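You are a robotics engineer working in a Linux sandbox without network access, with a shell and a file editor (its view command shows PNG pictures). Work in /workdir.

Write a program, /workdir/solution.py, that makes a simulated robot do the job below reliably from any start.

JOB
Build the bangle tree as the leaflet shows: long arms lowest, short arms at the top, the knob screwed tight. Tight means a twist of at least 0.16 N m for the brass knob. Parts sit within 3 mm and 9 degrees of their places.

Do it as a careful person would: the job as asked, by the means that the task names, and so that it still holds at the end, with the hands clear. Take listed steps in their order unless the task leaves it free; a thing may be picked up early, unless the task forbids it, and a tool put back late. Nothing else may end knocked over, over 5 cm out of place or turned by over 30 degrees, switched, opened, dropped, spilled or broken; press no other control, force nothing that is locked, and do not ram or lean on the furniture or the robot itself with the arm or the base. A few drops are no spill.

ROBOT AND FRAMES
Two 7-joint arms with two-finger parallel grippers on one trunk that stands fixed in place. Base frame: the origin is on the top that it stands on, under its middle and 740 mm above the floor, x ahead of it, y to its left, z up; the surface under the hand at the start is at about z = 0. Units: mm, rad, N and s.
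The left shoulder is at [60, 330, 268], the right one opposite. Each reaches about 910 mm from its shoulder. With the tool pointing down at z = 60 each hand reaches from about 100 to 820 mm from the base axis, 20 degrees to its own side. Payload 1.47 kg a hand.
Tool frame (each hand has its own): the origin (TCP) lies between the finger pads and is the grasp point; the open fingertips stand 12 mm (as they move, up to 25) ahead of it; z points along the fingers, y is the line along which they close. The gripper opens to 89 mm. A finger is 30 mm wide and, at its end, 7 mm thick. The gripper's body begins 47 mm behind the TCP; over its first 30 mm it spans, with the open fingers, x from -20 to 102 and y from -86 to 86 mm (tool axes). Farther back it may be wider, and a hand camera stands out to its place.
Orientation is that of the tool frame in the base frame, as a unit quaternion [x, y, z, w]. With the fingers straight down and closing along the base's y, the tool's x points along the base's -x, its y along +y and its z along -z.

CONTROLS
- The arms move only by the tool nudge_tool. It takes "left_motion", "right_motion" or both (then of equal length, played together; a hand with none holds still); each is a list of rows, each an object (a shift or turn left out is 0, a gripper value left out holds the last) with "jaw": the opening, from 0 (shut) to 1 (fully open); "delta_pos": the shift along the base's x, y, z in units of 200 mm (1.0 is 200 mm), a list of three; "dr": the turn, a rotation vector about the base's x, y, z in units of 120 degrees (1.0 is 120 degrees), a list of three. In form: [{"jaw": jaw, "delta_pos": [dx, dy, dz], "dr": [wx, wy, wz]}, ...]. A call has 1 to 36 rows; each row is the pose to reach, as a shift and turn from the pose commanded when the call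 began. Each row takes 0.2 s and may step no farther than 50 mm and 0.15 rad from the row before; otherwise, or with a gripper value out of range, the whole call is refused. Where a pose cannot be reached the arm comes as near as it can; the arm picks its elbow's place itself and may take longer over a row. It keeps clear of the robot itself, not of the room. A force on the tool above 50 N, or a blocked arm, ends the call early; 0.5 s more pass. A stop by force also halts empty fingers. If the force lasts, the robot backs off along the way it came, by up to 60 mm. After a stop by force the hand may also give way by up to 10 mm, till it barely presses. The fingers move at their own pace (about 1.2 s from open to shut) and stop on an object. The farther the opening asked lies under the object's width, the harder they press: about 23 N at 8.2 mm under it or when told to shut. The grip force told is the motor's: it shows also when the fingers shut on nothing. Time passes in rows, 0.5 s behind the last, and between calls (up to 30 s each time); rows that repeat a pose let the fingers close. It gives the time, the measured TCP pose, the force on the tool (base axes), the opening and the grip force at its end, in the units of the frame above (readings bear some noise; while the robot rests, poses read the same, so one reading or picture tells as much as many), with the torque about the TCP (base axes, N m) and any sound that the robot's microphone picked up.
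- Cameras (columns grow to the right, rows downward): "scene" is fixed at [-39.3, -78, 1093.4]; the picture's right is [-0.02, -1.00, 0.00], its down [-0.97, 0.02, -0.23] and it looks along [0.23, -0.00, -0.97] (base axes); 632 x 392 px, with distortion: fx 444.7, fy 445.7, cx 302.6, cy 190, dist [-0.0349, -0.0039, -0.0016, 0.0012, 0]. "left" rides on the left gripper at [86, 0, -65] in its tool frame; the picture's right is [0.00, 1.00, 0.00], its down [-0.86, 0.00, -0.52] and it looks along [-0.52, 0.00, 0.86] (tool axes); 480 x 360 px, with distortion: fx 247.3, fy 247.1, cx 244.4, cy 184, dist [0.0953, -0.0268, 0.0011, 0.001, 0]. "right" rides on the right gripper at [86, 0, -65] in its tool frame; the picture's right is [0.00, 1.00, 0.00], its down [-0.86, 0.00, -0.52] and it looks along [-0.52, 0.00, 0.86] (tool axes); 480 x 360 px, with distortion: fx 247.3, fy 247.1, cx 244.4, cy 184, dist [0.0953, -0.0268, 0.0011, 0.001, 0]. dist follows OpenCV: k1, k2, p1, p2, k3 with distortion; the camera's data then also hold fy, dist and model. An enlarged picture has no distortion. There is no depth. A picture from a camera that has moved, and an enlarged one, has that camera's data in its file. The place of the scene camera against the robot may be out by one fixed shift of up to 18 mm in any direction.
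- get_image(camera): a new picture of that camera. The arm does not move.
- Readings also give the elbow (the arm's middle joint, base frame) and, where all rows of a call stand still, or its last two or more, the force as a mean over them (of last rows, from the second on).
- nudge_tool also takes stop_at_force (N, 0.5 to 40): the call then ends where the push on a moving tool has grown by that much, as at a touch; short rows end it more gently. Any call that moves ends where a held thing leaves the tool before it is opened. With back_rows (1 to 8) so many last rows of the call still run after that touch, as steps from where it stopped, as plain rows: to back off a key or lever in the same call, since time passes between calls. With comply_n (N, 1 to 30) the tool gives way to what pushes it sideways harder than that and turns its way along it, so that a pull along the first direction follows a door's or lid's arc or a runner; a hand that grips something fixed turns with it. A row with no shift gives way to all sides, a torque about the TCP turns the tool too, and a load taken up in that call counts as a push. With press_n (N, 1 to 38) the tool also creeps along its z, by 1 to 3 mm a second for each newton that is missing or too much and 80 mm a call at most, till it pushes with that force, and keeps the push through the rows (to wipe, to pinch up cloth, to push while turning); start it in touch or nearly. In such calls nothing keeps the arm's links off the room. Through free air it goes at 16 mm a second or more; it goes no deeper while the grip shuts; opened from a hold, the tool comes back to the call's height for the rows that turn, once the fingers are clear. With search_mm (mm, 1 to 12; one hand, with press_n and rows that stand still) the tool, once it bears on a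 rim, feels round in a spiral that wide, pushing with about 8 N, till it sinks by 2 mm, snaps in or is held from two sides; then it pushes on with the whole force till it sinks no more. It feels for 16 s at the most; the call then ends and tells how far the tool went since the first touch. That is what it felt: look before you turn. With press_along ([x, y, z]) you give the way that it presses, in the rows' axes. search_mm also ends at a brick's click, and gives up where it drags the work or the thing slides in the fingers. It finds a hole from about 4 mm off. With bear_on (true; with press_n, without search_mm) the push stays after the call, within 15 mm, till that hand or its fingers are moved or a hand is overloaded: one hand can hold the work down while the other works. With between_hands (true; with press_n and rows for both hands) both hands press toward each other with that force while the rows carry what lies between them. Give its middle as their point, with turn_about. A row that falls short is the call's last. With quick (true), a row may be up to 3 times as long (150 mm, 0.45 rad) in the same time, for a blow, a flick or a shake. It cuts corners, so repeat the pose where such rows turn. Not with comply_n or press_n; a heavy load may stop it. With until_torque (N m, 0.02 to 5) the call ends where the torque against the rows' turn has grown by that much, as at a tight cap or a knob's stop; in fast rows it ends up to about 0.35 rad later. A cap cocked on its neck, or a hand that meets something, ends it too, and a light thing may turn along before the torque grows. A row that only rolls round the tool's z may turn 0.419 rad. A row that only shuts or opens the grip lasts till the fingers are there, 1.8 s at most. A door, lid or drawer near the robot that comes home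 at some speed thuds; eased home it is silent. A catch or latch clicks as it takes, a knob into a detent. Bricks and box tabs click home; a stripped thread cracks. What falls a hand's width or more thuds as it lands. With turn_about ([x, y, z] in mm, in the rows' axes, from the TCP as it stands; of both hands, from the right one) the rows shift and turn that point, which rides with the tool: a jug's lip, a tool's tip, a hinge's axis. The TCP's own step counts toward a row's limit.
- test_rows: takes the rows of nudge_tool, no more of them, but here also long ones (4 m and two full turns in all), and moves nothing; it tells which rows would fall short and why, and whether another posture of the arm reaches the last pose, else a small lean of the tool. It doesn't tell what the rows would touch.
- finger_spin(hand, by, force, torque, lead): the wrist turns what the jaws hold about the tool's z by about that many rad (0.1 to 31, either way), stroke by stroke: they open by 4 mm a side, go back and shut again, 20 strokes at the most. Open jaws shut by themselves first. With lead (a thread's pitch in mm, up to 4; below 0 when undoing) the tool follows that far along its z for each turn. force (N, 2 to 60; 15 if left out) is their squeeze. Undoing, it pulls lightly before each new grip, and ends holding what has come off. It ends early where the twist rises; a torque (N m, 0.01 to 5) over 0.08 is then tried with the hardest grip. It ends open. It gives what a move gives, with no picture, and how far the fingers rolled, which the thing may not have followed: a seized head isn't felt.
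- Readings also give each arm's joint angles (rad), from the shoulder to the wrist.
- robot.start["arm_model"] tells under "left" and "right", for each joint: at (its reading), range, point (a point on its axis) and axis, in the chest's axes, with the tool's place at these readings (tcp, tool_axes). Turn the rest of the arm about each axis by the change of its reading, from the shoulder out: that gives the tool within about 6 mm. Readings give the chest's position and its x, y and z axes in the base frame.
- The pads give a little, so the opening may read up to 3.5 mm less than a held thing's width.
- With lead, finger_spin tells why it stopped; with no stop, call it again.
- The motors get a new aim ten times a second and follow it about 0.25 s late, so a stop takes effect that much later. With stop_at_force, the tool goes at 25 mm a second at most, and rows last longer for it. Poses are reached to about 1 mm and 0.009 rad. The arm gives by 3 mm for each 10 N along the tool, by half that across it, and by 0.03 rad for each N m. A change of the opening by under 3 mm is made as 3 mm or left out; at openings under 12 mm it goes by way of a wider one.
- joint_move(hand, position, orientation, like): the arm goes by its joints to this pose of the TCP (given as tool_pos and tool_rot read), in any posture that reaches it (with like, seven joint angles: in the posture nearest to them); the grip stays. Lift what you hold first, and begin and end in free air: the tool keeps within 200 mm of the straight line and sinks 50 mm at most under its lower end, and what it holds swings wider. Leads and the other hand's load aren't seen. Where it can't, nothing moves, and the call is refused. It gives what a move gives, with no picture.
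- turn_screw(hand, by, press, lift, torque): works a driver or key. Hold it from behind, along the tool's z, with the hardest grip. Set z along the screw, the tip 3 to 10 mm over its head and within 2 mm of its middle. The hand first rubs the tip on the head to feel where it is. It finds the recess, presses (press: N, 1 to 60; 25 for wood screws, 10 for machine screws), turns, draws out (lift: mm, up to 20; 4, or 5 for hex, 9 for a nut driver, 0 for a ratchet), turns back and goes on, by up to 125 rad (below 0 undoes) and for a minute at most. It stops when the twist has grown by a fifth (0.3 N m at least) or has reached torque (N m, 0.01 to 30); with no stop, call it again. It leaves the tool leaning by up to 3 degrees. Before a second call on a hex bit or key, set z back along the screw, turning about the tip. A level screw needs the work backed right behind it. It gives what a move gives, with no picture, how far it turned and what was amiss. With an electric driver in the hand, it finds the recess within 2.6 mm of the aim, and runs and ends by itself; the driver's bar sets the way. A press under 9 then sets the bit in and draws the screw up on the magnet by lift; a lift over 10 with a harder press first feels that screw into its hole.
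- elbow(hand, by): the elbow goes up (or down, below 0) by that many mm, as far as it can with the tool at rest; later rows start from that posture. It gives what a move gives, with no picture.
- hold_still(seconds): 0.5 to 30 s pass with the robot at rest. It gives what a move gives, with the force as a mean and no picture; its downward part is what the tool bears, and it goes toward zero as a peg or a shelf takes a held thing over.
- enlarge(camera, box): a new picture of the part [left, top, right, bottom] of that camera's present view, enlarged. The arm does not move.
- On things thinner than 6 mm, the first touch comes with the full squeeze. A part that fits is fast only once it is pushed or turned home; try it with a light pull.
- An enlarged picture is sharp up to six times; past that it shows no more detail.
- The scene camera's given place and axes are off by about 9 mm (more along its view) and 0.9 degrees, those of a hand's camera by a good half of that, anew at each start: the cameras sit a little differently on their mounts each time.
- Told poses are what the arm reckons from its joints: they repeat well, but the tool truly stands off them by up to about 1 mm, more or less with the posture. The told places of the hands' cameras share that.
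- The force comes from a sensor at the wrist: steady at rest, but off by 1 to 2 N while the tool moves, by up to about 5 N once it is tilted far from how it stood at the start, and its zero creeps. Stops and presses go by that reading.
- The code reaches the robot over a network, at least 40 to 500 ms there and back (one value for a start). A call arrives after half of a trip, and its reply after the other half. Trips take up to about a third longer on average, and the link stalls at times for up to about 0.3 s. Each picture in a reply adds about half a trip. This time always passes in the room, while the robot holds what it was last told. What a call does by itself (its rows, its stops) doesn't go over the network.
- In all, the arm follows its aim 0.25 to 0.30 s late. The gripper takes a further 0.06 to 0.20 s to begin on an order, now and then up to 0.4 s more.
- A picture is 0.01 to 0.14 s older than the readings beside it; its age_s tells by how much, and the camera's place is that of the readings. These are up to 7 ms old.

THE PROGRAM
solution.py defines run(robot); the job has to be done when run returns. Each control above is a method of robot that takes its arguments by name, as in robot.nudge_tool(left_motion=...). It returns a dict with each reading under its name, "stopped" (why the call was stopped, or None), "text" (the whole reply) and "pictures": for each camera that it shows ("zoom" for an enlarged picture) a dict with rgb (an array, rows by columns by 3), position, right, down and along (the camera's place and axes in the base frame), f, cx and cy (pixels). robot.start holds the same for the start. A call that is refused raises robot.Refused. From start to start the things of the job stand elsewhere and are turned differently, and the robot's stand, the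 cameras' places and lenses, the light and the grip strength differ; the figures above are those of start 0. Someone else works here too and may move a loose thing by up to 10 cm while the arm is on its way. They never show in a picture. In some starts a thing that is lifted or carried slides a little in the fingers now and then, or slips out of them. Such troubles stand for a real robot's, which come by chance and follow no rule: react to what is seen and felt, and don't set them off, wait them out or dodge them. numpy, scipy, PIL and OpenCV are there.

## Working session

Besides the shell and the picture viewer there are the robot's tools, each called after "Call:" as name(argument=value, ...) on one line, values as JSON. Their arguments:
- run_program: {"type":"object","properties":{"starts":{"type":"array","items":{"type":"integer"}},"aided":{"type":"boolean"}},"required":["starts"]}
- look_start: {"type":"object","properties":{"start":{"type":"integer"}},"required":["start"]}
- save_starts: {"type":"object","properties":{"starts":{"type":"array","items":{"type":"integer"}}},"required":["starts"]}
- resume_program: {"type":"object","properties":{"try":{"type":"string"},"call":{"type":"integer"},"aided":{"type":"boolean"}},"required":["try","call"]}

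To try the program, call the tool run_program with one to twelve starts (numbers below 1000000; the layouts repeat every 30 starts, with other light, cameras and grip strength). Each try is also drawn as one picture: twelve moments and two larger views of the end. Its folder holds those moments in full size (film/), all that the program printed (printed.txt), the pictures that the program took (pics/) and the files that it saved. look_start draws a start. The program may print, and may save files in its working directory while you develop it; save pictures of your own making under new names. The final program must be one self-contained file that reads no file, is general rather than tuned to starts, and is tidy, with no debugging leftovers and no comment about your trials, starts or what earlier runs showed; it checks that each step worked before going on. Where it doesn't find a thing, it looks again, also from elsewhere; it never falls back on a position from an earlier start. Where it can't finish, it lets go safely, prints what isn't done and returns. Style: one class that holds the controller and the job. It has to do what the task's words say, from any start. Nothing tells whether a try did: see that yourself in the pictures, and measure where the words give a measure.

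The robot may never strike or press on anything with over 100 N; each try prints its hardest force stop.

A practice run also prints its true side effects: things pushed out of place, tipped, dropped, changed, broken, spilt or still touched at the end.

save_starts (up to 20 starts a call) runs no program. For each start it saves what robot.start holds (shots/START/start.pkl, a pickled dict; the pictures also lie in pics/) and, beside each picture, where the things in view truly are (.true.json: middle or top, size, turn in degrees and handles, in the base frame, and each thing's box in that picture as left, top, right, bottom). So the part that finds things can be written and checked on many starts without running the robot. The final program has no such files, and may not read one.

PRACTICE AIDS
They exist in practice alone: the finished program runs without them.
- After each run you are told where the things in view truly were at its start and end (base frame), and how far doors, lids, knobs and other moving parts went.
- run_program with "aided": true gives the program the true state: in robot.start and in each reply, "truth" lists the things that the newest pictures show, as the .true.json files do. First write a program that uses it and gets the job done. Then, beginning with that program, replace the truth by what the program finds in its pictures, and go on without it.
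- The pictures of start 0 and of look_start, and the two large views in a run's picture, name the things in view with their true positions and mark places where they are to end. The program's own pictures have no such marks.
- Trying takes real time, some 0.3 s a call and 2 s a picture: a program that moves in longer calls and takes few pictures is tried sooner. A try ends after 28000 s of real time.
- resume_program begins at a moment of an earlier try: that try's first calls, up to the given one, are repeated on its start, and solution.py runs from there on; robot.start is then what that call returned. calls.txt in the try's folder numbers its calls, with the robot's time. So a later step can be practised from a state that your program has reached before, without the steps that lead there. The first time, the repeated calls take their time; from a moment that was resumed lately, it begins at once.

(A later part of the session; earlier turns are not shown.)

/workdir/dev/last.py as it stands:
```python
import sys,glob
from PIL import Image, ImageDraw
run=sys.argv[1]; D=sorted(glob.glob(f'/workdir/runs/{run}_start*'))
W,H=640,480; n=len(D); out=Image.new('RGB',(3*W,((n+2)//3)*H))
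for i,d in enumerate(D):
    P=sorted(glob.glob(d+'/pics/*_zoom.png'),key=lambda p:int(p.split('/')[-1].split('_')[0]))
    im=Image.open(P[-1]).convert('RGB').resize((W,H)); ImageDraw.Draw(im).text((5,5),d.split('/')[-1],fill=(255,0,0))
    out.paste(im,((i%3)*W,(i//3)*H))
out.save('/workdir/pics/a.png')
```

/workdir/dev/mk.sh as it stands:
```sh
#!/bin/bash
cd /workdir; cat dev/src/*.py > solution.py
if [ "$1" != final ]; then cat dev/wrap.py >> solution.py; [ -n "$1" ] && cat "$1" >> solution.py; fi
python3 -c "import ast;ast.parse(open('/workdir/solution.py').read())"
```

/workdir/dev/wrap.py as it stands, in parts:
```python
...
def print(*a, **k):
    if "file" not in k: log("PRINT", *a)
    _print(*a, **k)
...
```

Call:
resume_program(try="040_start58", call=1179)

```text
start 58: the program ran to its end; ended at 1467 s after 42 calls; force stops 0; side effects: none; picture: runs/042_start58/film.png
truly, at the start (base frame, mm): marble foot middle [276.0, -40.0, 98.0], turned -26.0 degrees; pin dish middle [330.0, -320.0, 20.0], turned 180.0 degrees; pale hub middle [91.0, -224.0, 11.0], turned -153.0 degrees; long arm middle [403.0, 115.0, 14.0], turned 0.0 degrees; long arm middle [371.0, 159.0, 14.0], turned -2.0 degrees; long arm middle [403.0, 206.0, 14.0], turned -1.0 degrees; long arm middle [433.0, 241.0, 14.0], turned -3.0 degrees; spool middle [449.0, 58.0, 16.0], turned 60.0 degrees; dark hub middle [434.0, -67.0, 11.0], turned -111.0 degrees; medium arm middle [320.0, 271.0, 14.0], turned 177.0 degrees; medium arm middle [547.0, 324.0, 14.0], turned 75.0 degrees; medium arm middle [284.0, 96.0, 14.0], turned 15.0 degrees; medium arm middle [178.0, 105.0, 14.0], turned 30.0 degrees; spool middle [544.0, -325.0, 16.0], turned 91.0 degrees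; pale hub middle [297.0, -431.0, 11.0], turned 4.0 degrees; short arm middle [150.0, 170.0, 14.0], turned -9.0 degrees
truly, at the end (base frame, mm): marble foot middle [277.0, -40.0, 98.0], turned -31.0 degrees; pin dish middle [277.0, -40.0, 36.0], turned -150.0 degrees; pale hub middle [277.0, -40.0, 175.0], turned 150.0 degrees; long arm middle [310.0, 14.0, 73.0], turned 59.0 degrees; long arm middle [331.0, -72.0, 73.0], turned -31.0 degrees; long arm middle [223.0, -7.0, 73.0], turned 149.0 degrees; long arm middle [245.0, -94.0, 73.0], turned -121.0 degrees; spool middle [276.0, -40.0, 94.0], turned 126.0 degrees; dark hub middle [276.0, -40.0, 121.0], turned 106.0 degrees; medium arm middle [225.0, -54.0, 127.0], turned -164.0 degrees; medium arm middle [291.0, -92.0, 127.0], turned -74.0 degrees; medium arm middle [262.0, 12.0, 127.0], turned 106.0 degrees; medium arm middle [328.0, -25.0, 127.0], turned 16.0 degrees; spool middle [277.0, -40.0, 148.0], turned 168.0 degrees; pale hub middle [277.0, -40.0, 67.0], turned 59.0 degrees; short arm middle [299.0, -2.0, 181.0], turned 60.0 degrees
nudge_ xy [-0.52  0.23] h 25.10 F [-0.5   0.26  1.7 ] M [0.04 0.1  0.02] o 28.4 
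nudge_ xy [-0.36  0.07] h 25.40 F [-0.41 -0.03  1.9 ] M [0.02 0.07 0.01] o 28.4 
nudge_ xy [ 0.08 -0.3 ] h 21.80 F [-0.38  0.19  1.4 ] M [ 0.05  0.08 -0.  ] o 28.4 
nudge_ xy [-0.07  6.92] h 16.32 F [-0.31  0.32  1.8 ] M [0.06 0.06 0.01] o 28.4 
nudge_ xy [-0.02  6.84] h 9.42 F [-0.41  0.29  0.1 ] M [0.04 0.06 0.01] o 28.4 stopped in row 11 (right hand): the force on the t
nudge_ xy [-0.16  6.9 ] h 13.82 F [-0.25  0.13  1.6 ] M [0.05 0.05 0.01] o 28.4 
nudge_ xy [-0.16  0.16] h 15.20 F [-0.12  0.07  1.7 ] M [ 0.03  0.04 -0.  ] o 28.4 
nudge_ xy [0.01 0.01] h 11.40 F [-0.28  0.23  1.7 ] M [0.06 0.05 0.02] o 28.4 
nudge_ xy [0.1  0.04] h 9.40 F [-0.44  0.07  0.1 ] M [0.04 0.09 0.02] o 28.4 stopped in row 6 (right hand): the force on the to
nudge_ xy [-0.53  0.35] h 14.10 F [-0.25  0.13  1.6 ] M [ 0.03  0.06 -0.  ] o 28.4 
nudge_ xy [ 1.08 -0.07] h 14.70 F [-0.47  0.16  1.8 ] M [0.03 0.1  0.02] o 28.4 
nudge_ xy [1.08 0.57] h 11.50 F [-0.09  0.29  1.7 ] M [ 0.05  0.03 -0.  ] o 28.4 
nudge_ xy [ 1.02 -0.18] h 9.50 F [-0.32  0.    0.3 ] M [0.03 0.05 0.01] o 28.4 stopped in row 6 (right hand): the force on the to
nudge_ xy [ 0.67 -0.1 ] h 14.10 F [-0.12  0.07  1.9 ] M [0.03 0.02 0.01] o 28.4 
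nudge_ xy [-0.73 -0.34] h 14.30 F [-0.22  0.04  1.6 ] M [0.03 0.05 0.01] o 28.4 
nudge_ xy [-0.53  0.04] h 11.30 F [-0.28  0.23  1.7 ] M [0.04 0.06 0.01] o 28.4 
nudge_ xy [-1.51 -0.48] h 6.60 F [-0.48 -2.36  4.41] M [ 0.11  0.03 -0.01] o 28.4 stopped in row 6 (right hand): the force on the to
finger xy [-0.91 -1.02] h 6.10 F [-0.28  0.54  0.3 ] M [0.1  0.05 0.01] o 43.5 
finger xy [-1.09 -0.76] h 3.60 F [-0.12  0.38  0.5 ] M [0.06 0.03 0.01] o 42.4 
finger xy [-0.93 -0.6 ] h 3.20 F [-0.16  0.16  0.4 ] M [0.04 0.04 0.01] o 42.4 the twist at the wrist rose to the torque asked fo
tight True
nudge_ xy [-0.93 -0.6 ] h 3.10 F [-0.09  0.29  0.3 ] M [0.06 0.02 0.01] o 38.4 
nudge_ xy [-1.04 -0.48] h 33.70 F [-0.12  0.38  0.8 ] M [0.07 0.04 0.02] o 38.4
```

```bash
cd /workdir; dev/mk.sh final; python3 - <<'E'
import cv2,numpy as np,glob
F=sorted(glob.glob('/workdir/runs/042_start58/pics/*_zoom.png'))
cv2.imwrite('/workdir/pics/b.png',np.hstack([cv2.imread(f) for f in F]))
run='/workdir/runs/040_start55'
F=sorted(glob.glob(run+'/pics/*_zoom.png'),key=lambda f:int(f.split('/')[-1].split('_')[0]))
print(len(F))
F=[f for f in F if 720<=int(f.split('/')[-1].split('_')[0])<=1330]
ims=[]
for f in F:
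    im=cv2.resize(cv2.imread(f),(192,144),interpolation=cv2.INTER_AREA); cv2.putText(im,f.split('/')[-1][:-9],(3,14),0,.45,(0,255,255),1,cv2.LINE_AA); ims.append(im)
while len(ims)%10: ims.append(np.zeros_like(ims[0]))
cv2.imwrite('/workdir/pics/a.png',np.vstack([np.hstack(ims[i:i+10]) for i in range(0,len(ims),10)]))
E
```

```text
202
```

View /workdir/pics/b.png

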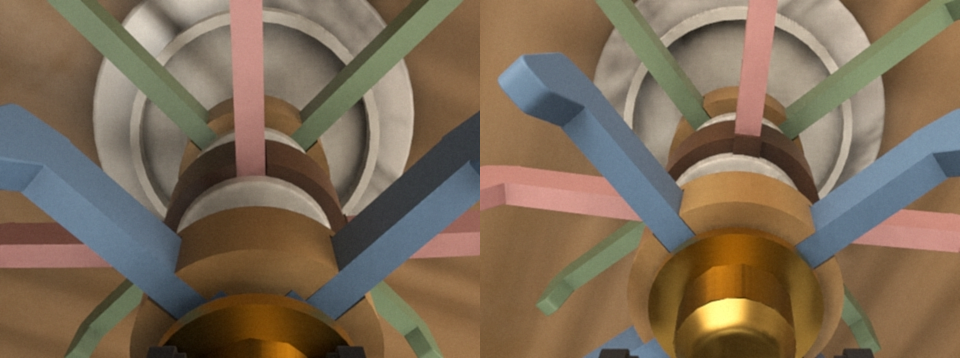

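View /workdir/pics/a.png

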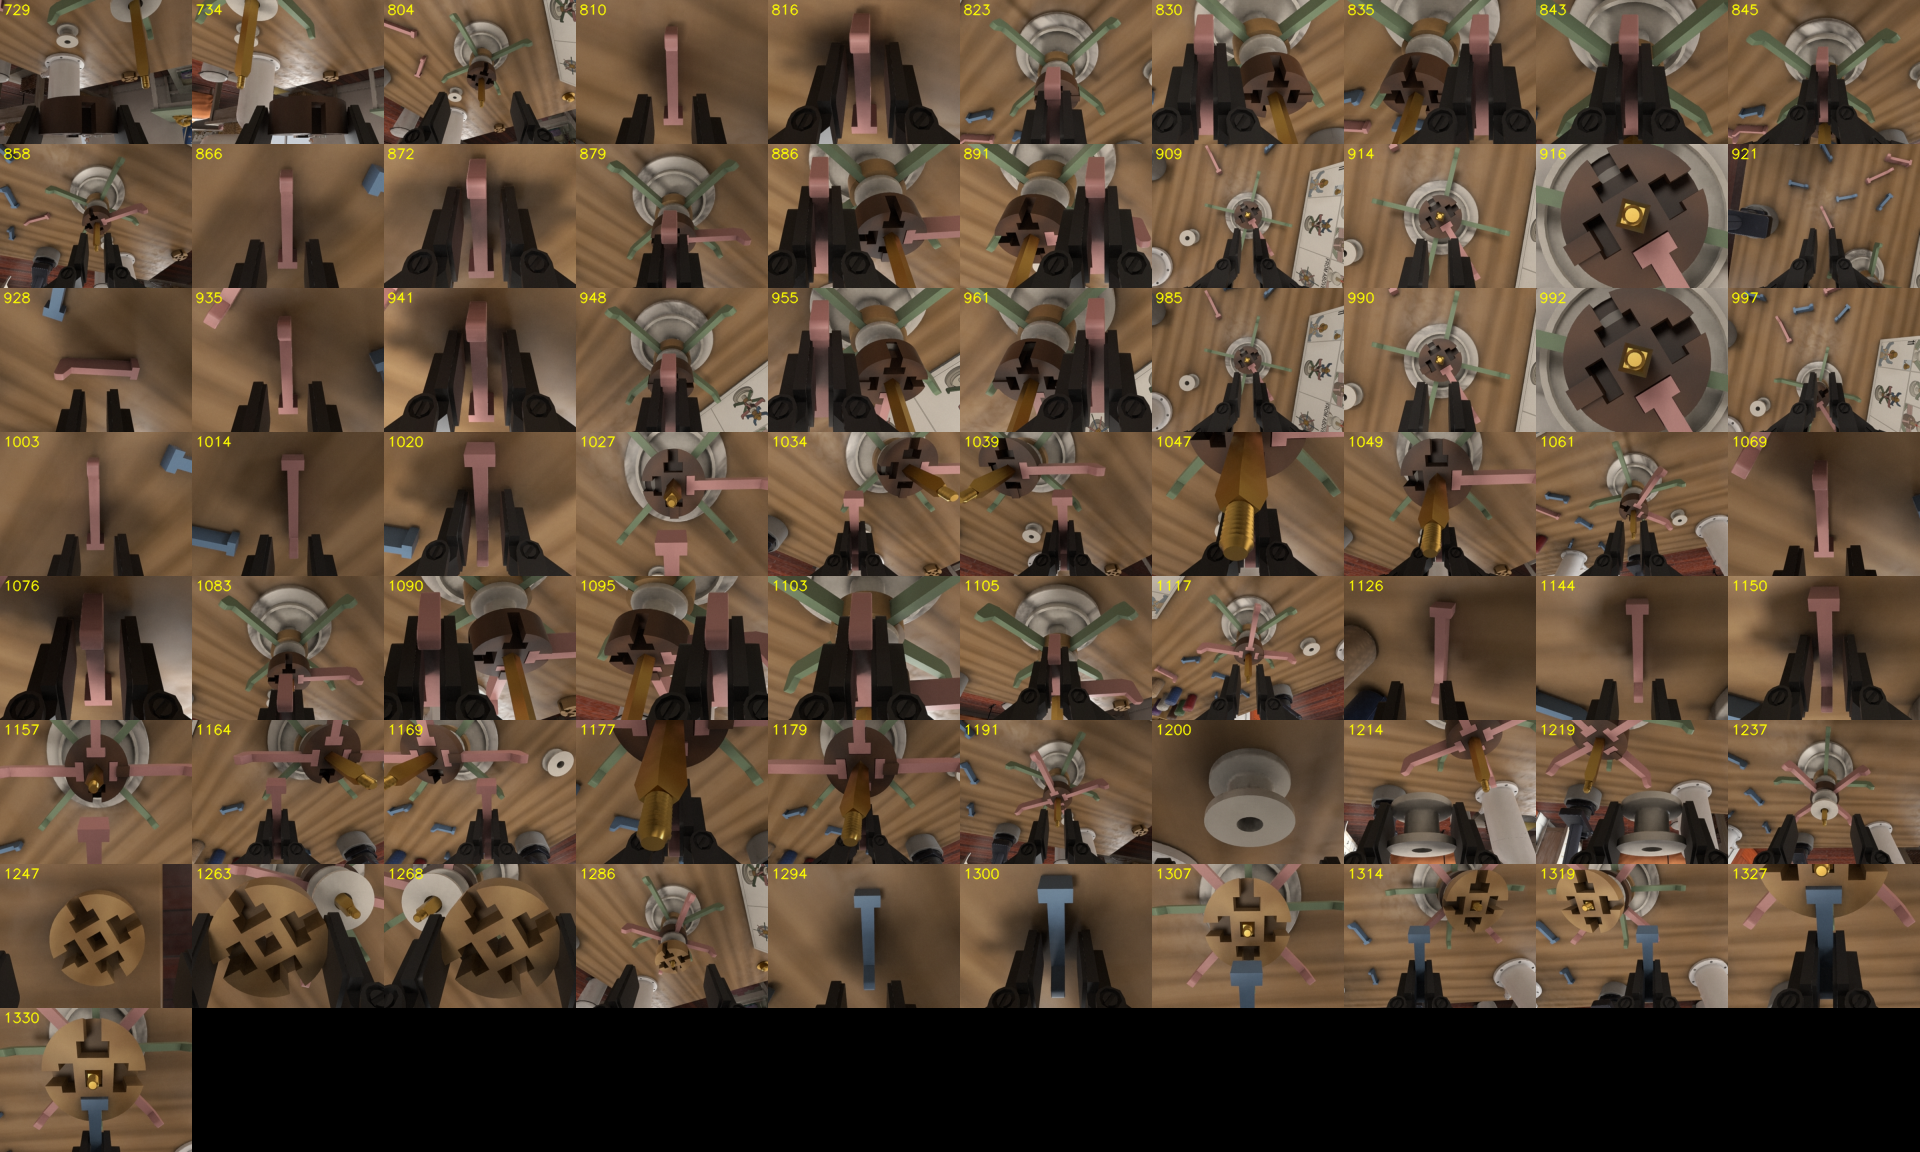

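```bash
cd /workdir; dev/mk.sh final; cp -r dev/src dev/src_043; cp solution.py dev/solution_043.py; md5sum solution.py; diff dev/solution_040.py solution.py; awk 'length>120' solution.py | wc -l; python3 -c "import solution"
```

```text
793a1a475fa9c9ca287becd16b1e7ccd  solution.py
1762c1762
<         stages = [(THREAD_DEPTH + 3, 1.2)] if part.kind == "knob" else [(depth - 20, 1.2), (11, 5)]
---
>         stages = [(depth + 2, 1.2)] if part.kind == "knob" else [(depth - 20, 1.2), (11, 5)]
1768c1768,1778
<         return part.kind != "knob" or self.tool()[2, 3] < level + THREAD_DEPTH + 1.3
---
>         return part.kind != "knob" or self.tool()[2, 3] < level + (THREAD_DEPTH + depth) / 2
> 
>     def feel_stud(self, seat, depth):
>         """Sets the held knob on the stud's tip, beside its hole. Returns the tool's pose at the seat, as felt."""
>         beside = shifted(seat, depth * UP + 7 * seat[:3, 1])
>         self.follow([shifted(beside, 5 * UP)])
>         if self.lower(shifted(beside, -6 * UP), 4, 1) or abs(self.tool()[2, 3] - beside[2, 3]) > 4:
>             raise RuntimeError("the knob doesn't meet the stud's tip")
>         seat = shifted(seat, (self.tool()[2, 3] - beside[2, 3]) * UP)
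>         self.rise(5)
>         return seat
1782a1793,1794
>             if part.kind == "knob":
>                 seat = self.feel_stud(seat, depth)
0
```

Call:
run_program(starts=[63,64,66,67,68,72])

```text
start 63: the program ran to its end; ended at 1538 s after 1261 calls; force stops 0; side effects: none; picture: runs/043_start63/film.png
truly, at the start (base frame, mm): marble foot middle [230.0, -365.0, 98.0], turned -63.0 degrees; pin dish middle [370.0, -614.0, 20.0], turned 102.0 degrees; pale hub middle [47.0, -553.0, 11.0], turned -175.0 degrees; long arm middle [361.0, -372.0, 14.0], turned 82.0 degrees; long arm middle [306.0, -201.0, 14.0], turned -1.0 degrees; long arm middle [281.0, -146.0, 14.0], turned -177.0 degrees; long arm middle [512.0, -108.0, 14.0], turned -19.0 degrees; spool middle [404.0, -484.0, 16.0], turned -83.0 degrees; dark hub middle [192.0, -540.0, 11.0], turned -34.0 degrees; medium arm middle [354.0, -102.0, 14.0], turned -8.0 degrees; medium arm middle [343.0, -28.0, 14.0], turned 92.0 degrees; medium arm middle [160.0, -237.0, 14.0], turned 3.0 degrees; medium arm middle [157.0, -195.0, 14.0], turned 1.0 degrees; spool middle [143.0, -731.0, 16.0], turned 86.0 degrees; pale hub middle [343.0, -752.0, 11.0], turned 62.0 degrees; short arm middle [107.0, -128.0, 14.0], turned 154.0 degrees
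truly, at the end (base frame, mm): marble foot middle [222.0, -626.0, 98.0], turned -114.0 degrees; pin dish middle [222.0, -627.0, 36.0], turned 48.0 degrees; pale hub middle [222.0, -627.0, 175.0], turned -114.0 degrees; long arm middle [196.0, -684.0, 73.0], turned -115.0 degrees; long arm middle [279.0, -654.0, 73.0], turned -25.0 degrees; long arm middle [249.0, -569.0, 73.0], turned 65.0 degrees; long arm middle [165.0, -600.0, 73.0], turned 155.0 degrees; spool middle [222.0, -627.0, 148.0], turned -107.0 degrees; dark hub middle [222.0, -627.0, 121.0], turned -69.0 degrees; medium arm middle [242.0, -677.0, 127.0], turned -69.0 degrees; medium arm middle [203.0, -577.0, 127.0], turned 111.0 degrees; medium arm middle [272.0, -607.0, 127.0], turned 21.0 degrees; medium arm middle [172.0, -646.0, 127.0], turned -159.0 degrees; spool middle [222.0, -627.0, 94.0], turned 121.0 degrees; pale hub middle [222.0, -626.0, 67.0], turned 155.0 degrees; short arm middle [182.0, -609.0, 181.0], turned 156.0 degrees
Setback: the long arm isn't where it was
The tree is built and its knob is tight.

start 64: the program ran to its end; ended at 1344 s after 1135 calls; force stops 0; side effects: none; picture: runs/043_start64/film.png
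truly, at the start (base frame, mm): marble foot middle [277.0, 30.0, 98.0], turned -3.0 degrees; pin dish middle [397.0, -138.0, 20.0], turned -177.0 degrees; pale hub middle [121.0, 89.0, 11.0], turned -85.0 degrees; long arm middle [429.0, 175.0, 14.0], turned -102.0 degrees; long arm middle [322.0, 211.0, 14.0], turned 1.0 degrees; long arm middle [404.0, 293.0, 14.0], turned -7.0 degrees; long arm middle [355.0, 344.0, 14.0], turned -174.0 degrees; spool middle [417.0, -22.0, 16.0], turned 145.0 degrees; dark hub middle [454.0, -271.0, 11.0], turned -180.0 degrees; medium arm middle [488.0, 360.0, 14.0], turned 29.0 degrees; medium arm middle [503.0, 469.0, 14.0], turned 17.0 degrees; medium arm middle [119.0, 193.0, 14.0], turned -13.0 degrees; medium arm middle [196.0, 263.0, 14.0], turned 176.0 degrees; spool middle [218.0, -191.0, 16.0], turned -51.0 degrees; pale hub middle [245.0, -332.0, 11.0], turned -59.0 degrees; short arm middle [310.0, 415.0, 14.0], turned 168.0 degrees
truly, at the end (base frame, mm): marble foot middle [276.0, 30.0, 98.0], turned -6.0 degrees; pin dish middle [276.0, 29.0, 36.0], turned -139.0 degrees; pale hub middle [276.0, 30.0, 175.0], turned -95.0 degrees; long arm middle [213.0, 36.0, 73.0], turned 175.0 degrees; long arm middle [339.0, 24.0, 73.0], turned -5.0 degrees; long arm middle [271.0, -33.0, 73.0], turned -95.0 degrees; long arm middle [282.0, 93.0, 73.0], turned 85.0 degrees; spool middle [276.0, 29.0, 94.0], turned -177.0 degrees; dark hub middle [276.0, 30.0, 121.0], turned 130.0 degrees; medium arm middle [311.0, -11.0, 127.0], turned -49.0 degrees; medium arm middle [236.0, -5.0, 127.0], turned -139.0 degrees; medium arm middle [317.0, 65.0, 127.0], turned 40.0 degrees; medium arm middle [242.0, 71.0, 127.0], turned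 130.0 degrees; spool middle [276.0, 30.0, 148.0], turned -57.0 degrees; pale hub middle [276.0, 30.0, 67.0], turned -95.0 degrees; short arm middle [272.0, -14.0, 181.0], turned -95.0 degrees
The tree is built and its knob is tight.

start 66: the program ran to its end; ended at 1468 s after 1215 calls; force stops 0; side effects: none; picture: runs/043_start66/film.png
truly, at the start (base frame, mm): marble foot middle [331.0, -56.0, 98.0], turned -92.0 degrees; pin dish middle [446.0, -209.0, 20.0], turned 0.0 degrees; pale hub middle [308.0, -419.0, 11.0], turned 145.0 degrees; long arm middle [302.0, 72.0, 14.0], turned -159.0 degrees; long arm middle [246.0, 148.0, 14.0], turned -10.0 degrees; long arm middle [402.0, 196.0, 14.0], turned -20.0 degrees; long arm middle [378.0, 255.0, 14.0], turned -2.0 degrees; spool middle [452.0, 1.0, 16.0], turned 91.0 degrees; dark hub middle [292.0, -209.0, 11.0], turned 28.0 degrees; medium arm middle [399.0, 295.0, 14.0], turned 1.0 degrees; medium arm middle [346.0, 353.0, 14.0], turned 22.0 degrees; medium arm middle [166.0, 40.0, 14.0], turned -130.0 degrees; medium arm middle [90.0, 161.0, 14.0], turned -129.0 degrees; spool middle [193.0, -320.0, 16.0], turned -113.0 degrees; pale hub middle [127.0, -88.0, 11.0], turned 53.0 degrees; short arm middle [226.0, 203.0, 14.0], turned 172.0 degrees
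truly, at the end (base frame, mm): marble foot middle [331.0, -56.0, 98.0], turned -92.0 degrees; pin dish middle [331.0, -56.0, 36.0], turned 134.0 degrees; pale hub middle [331.0, -56.0, 67.0], turned 179.0 degrees; long arm middle [394.0, -58.0, 73.0], turned -1.0 degrees; long arm middle [333.0, 7.0, 73.0], turned 89.0 degrees; long arm middle [330.0, -120.0, 73.0], turned -91.0 degrees; long arm middle [268.0, -55.0, 73.0], turned 179.0 degrees; spool middle [330.0, -57.0, 94.0], turned -19.0 degrees; dark hub middle [331.0, -57.0, 121.0], turned 133.0 degrees; medium arm middle [367.0, -96.0, 127.0], turned -47.0 degrees; medium arm middle [370.0, -20.0, 127.0], turned 43.0 degrees; medium arm middle [291.0, -93.0, 127.0], turned -137.0 degrees; medium arm middle [294.0, -18.0, 127.0], turned 133.0 degrees; spool middle [331.0, -56.0, 148.0], turned -100.0 degrees; pale hub middle [331.0, -56.0, 175.0], turned 88.0 degrees; short arm middle [333.0, -12.0, 181.0], turned 88.0 degrees
Setback: joint_move was refused: it found no way there; nothing moved
The tree is built and its knob is tight.

start 67: the program ran to its end; ended at 1486 s after 1191 calls; force stops 0; side effects: none; picture: runs/043_start67/film.png
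truly, at the start (base frame, mm): marble foot middle [261.0, -346.0, 98.0], turned -39.0 degrees; pin dish middle [402.0, -542.0, 20.0], turned 90.0 degrees; pale hub middle [390.0, -717.0, 11.0], turned 167.0 degrees; long arm middle [453.0, -272.0, 14.0], turned -122.0 degrees; long arm middle [408.0, -174.0, 14.0], turned 13.0 degrees; long arm middle [483.0, -101.0, 14.0], turned -179.0 degrees; long arm middle [434.0, -52.0, 14.0], turned -7.0 degrees; spool middle [96.0, -700.0, 16.0], turned 6.0 degrees; medium arm middle [482.0, -2.0, 14.0], turned -4.0 degrees; medium arm middle [608.0, 28.0, 14.0], turned 2.0 degrees; medium arm middle [181.0, -199.0, 14.0], turned 8.0 degrees; medium arm middle [154.0, -120.0, 14.0], turned 85.0 degrees; spool middle [421.0, -399.0, 16.0], turned 177.0 degrees; pale hub middle [296.0, -730.0, 11.0], turned -93.0 degrees; short arm middle [264.0, -152.0, 14.0], turned -12.0 degrees; short arm middle [228.0, -47.0, 14.0], turned 5.0 degrees
truly, at the end (base frame, mm): marble foot middle [341.0, -507.0, 98.0], turned -82.0 degrees; pin dish middle [341.0, -507.0, 36.0], turned -96.0 degrees; pale hub middle [341.0, -507.0, 175.0], turned 99.0 degrees; long arm middle [333.0, -444.0, 73.0], turned 98.0 degrees; long arm middle [350.0, -569.0, 73.0], turned -82.0 degrees; long arm middle [279.0, -515.0, 73.0], turned -172.0 degrees; long arm middle [404.0, -498.0, 73.0], turned 8.0 degrees; spool middle [341.0, -507.0, 148.0], turned 14.0 degrees; dark hub middle [342.0, -507.0, 121.0], turned -36.0 degrees; medium arm middle [385.0, -539.0, 127.0], turned -36.0 degrees; medium arm middle [298.0, -475.0, 127.0], turned 144.0 degrees; medium arm middle [373.0, -463.0, 127.0], turned 54.0 degrees; medium arm middle [310.0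, -550.0, 127.0], turned -126.0 degrees; spool middle [341.0, -508.0, 94.0], turned 65.0 degrees; pale hub middle [341.0, -507.0, 67.0], turned -172.0 degrees; short arm middle [349.0, -550.0, 181.0], turned -81.0 degrees
The tree is built and its knob is tight.

start 68: the program ran to its end; ended at 1547 s after 1247 calls; force stops 0; side effects: none; picture: runs/043_start68/film.png
truly, at the start (base frame, mm): marble foot middle [231.0, -461.0, 98.0], turned 13.0 degrees; pin dish middle [418.0, -672.0, 20.0], turned -78.0 degrees; pale hub middle [199.0, -814.0, 11.0], turned -80.0 degrees; long arm middle [399.0, -353.0, 14.0], turned -31.0 degrees; long arm middle [396.0, -260.0, 14.0], turned 24.0 degrees; long arm middle [360.0, -195.0, 14.0], turned -2.0 degrees; long arm middle [403.0, -153.0, 14.0], turned 0.0 degrees; spool middle [517.0, -806.0, 16.0], turned -109.0 degrees; dark hub middle [57.0, -606.0, 11.0], turned 73.0 degrees; medium arm middle [406.0, -113.0, 14.0], turned -5.0 degrees; medium arm middle [493.0, -21.0, 14.0], turned 71.0 degrees; medium arm middle [190.0, -292.0, 14.0], turned 22.0 degrees; medium arm middle [232.0, -243.0, 14.0], turned -3.0 degrees; spool middle [262.0, -672.0, 16.0], turned 158.0 degrees; pale hub middle [333.0, -809.0, 11.0], turned -121.0 degrees; short arm middle [217.0, -194.0, 14.0], turned 180.0 degrees
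truly, at the end (base frame, mm): marble foot middle [323.0, -543.0, 98.0], turned 6.0 degrees; pin dish middle [322.0, -543.0, 36.0], turned -56.0 degrees; pale hub middle [323.0, -543.0, 67.0], turned 5.0 degrees; long arm middle [386.0, -537.0, 73.0], turned 5.0 degrees; long arm middle [329.0, -606.0, 73.0], turned -85.0 degrees; long arm middle [260.0, -549.0, 73.0], turned -175.0 degrees; long arm middle [317.0, -480.0, 73.0], turned 95.0 degrees; spool middle [322.0, -543.0, 148.0], turned -165.0 degrees; dark hub middle [322.0, -543.0, 121.0], turned 51.0 degrees; medium arm middle [364.0, -577.0, 127.0], turned -39.0 degrees; medium arm middle [357.0, -502.0, 127.0], turned 51.0 degrees; medium arm middle [288.0, -585.0, 127.0], turned -129.0 degrees; medium arm middle [281.0, -509.0, 127.0], turned 141.0 degrees; spool middle [323.0, -543.0, 94.0], turned 165.0 degrees; pale hub middle [323.0, -543.0, 175.0], turned -174.0 degrees; short arm middle [279.0, -548.0, 181.0], turned -174.0 degrees
Setback: the right hand would fall short
The tree is built and its knob is tight.

start 72: the program ran to its end; ended at 1763 s after 1290 calls; force stops 0; side effects: none; picture: runs/043_start72/film.png
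truly, at the start (base frame, mm): marble foot middle [338.0, -360.0, 98.0], turned 54.0 degrees; pin dish middle [440.0, -545.0, 20.0], turned 90.0 degrees; pale hub middle [171.0, -441.0, 11.0], turned -5.0 degrees; long arm middle [388.0, -190.0, 14.0], turned 12.0 degrees; long arm middle [403.0, -141.0, 14.0], turned 0.0 degrees; long arm middle [493.0, -99.0, 14.0], turned -6.0 degrees; long arm middle [362.0, -18.0, 14.0], turned -5.0 degrees; spool middle [214.0, -733.0, 16.0], turned 79.0 degrees; dark hub middle [138.0, -668.0, 11.0], turned -82.0 degrees; medium arm middle [621.0, -61.0, 14.0], turned 65.0 degrees; medium arm middle [520.0, -17.0, 14.0], turned -28.0 degrees; medium arm middle [247.0, -219.0, 14.0], turned -170.0 degrees; medium arm middle [308.0, -106.0, 14.0], turned -118.0 degrees; spool middle [314.0, -515.0, 16.0], turned -130.0 degrees; pale hub middle [151.0, -532.0, 11.0], turned 130.0 degrees; short arm middle [134.0, -99.0, 14.0], turned 12.0 degrees
truly, at the end (base frame, mm): marble foot middle [348.0, -490.0, 98.0], turned 11.0 degrees; pin dish middle [348.0, -490.0, 36.0], turned 161.0 degrees; pale hub middle [348.0, -490.0, 175.0], turned 101.0 degrees; long arm middle [410.0, -478.0, 73.0], turned 11.0 degrees; long arm middle [361.0, -552.0, 73.0], turned -79.0 degrees; long arm middle [286.0, -502.0, 73.0], turned -169.0 degrees; long arm middle [337.0, -429.0, 73.0], turned 101.0 degrees; spool middle [348.0, -490.0, 148.0], turned 104.0 degrees; dark hub middle [348.0, -491.0, 121.0], turned -34.0 degrees; medium arm middle [378.0, -446.0, 127.0], turned 56.0 degrees; medium arm middle [392.0, -521.0, 127.0], turned -34.0 degrees; medium arm middle [318.0, -535.0, 127.0], turned -124.0 degrees; medium arm middle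 [303.0, -461.0, 127.0], turned 146.0 degrees; spool middle [348.0, -491.0, 94.0], turned 151.0 degrees; pale hub middle [348.0, -490.0, 67.0], turned 101.0 degrees; short arm middle [391.0, -482.0, 181.0], turned 11.0 degrees
Setback: the right hand didn't get there: stopped in row 6 (right hand): the held thing left the tool; the commanded pose is now the measured one
The tree is built and its knob is tight.
```

```bash
cd /workdir; python3 dev/last.py 043; python3 - <<'E'
import glob
for f in sorted(glob.glob('runs/043*/calls.txt')):
    L=[l.split() for l in open(f) if l.strip() and 'test_rows' not in l]
    for i,l in enumerate(L):
        if l[3]=='finger_spin' and L[i-1][3]!='finger_spin':
            j=i
            while L[j][3]!='enlarge': j-=1
            print(f[5:-10],' '.join('%.1f'%(float(L[k][1])-float(L[k-1][1])) for k in range(j+1,i+4)))
E
```

```text
043_start63 1.9 1.0 2.7 0.9 0.9 1.3 2.1 68.1 65.0 47.2 1.0
043_start64 1.9 0.9 2.5 0.8 0.9 1.3 2.3 66.6 62.6 25.7 1.3
043_start66 2.0 1.0 2.4 1.0 1.0 1.3 1.9 64.0 61.8 26.6 1.4
043_start67 2.1 1.0 2.5 1.1 1.0 1.4 2.2 64.3 64.1 26.1 1.4
043_start68 2.2 1.0 2.5 1.1 1.1 1.5 1.9 1.1 1.1 1.5 1.9 1.0 1.1 1.5 2.0 63.5 60.6 47.1 1.3
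043_start72 2.3 1.2 3.1 1.2 1.2 1.6 2.4 68.0 63.1 26.7 1.6
```

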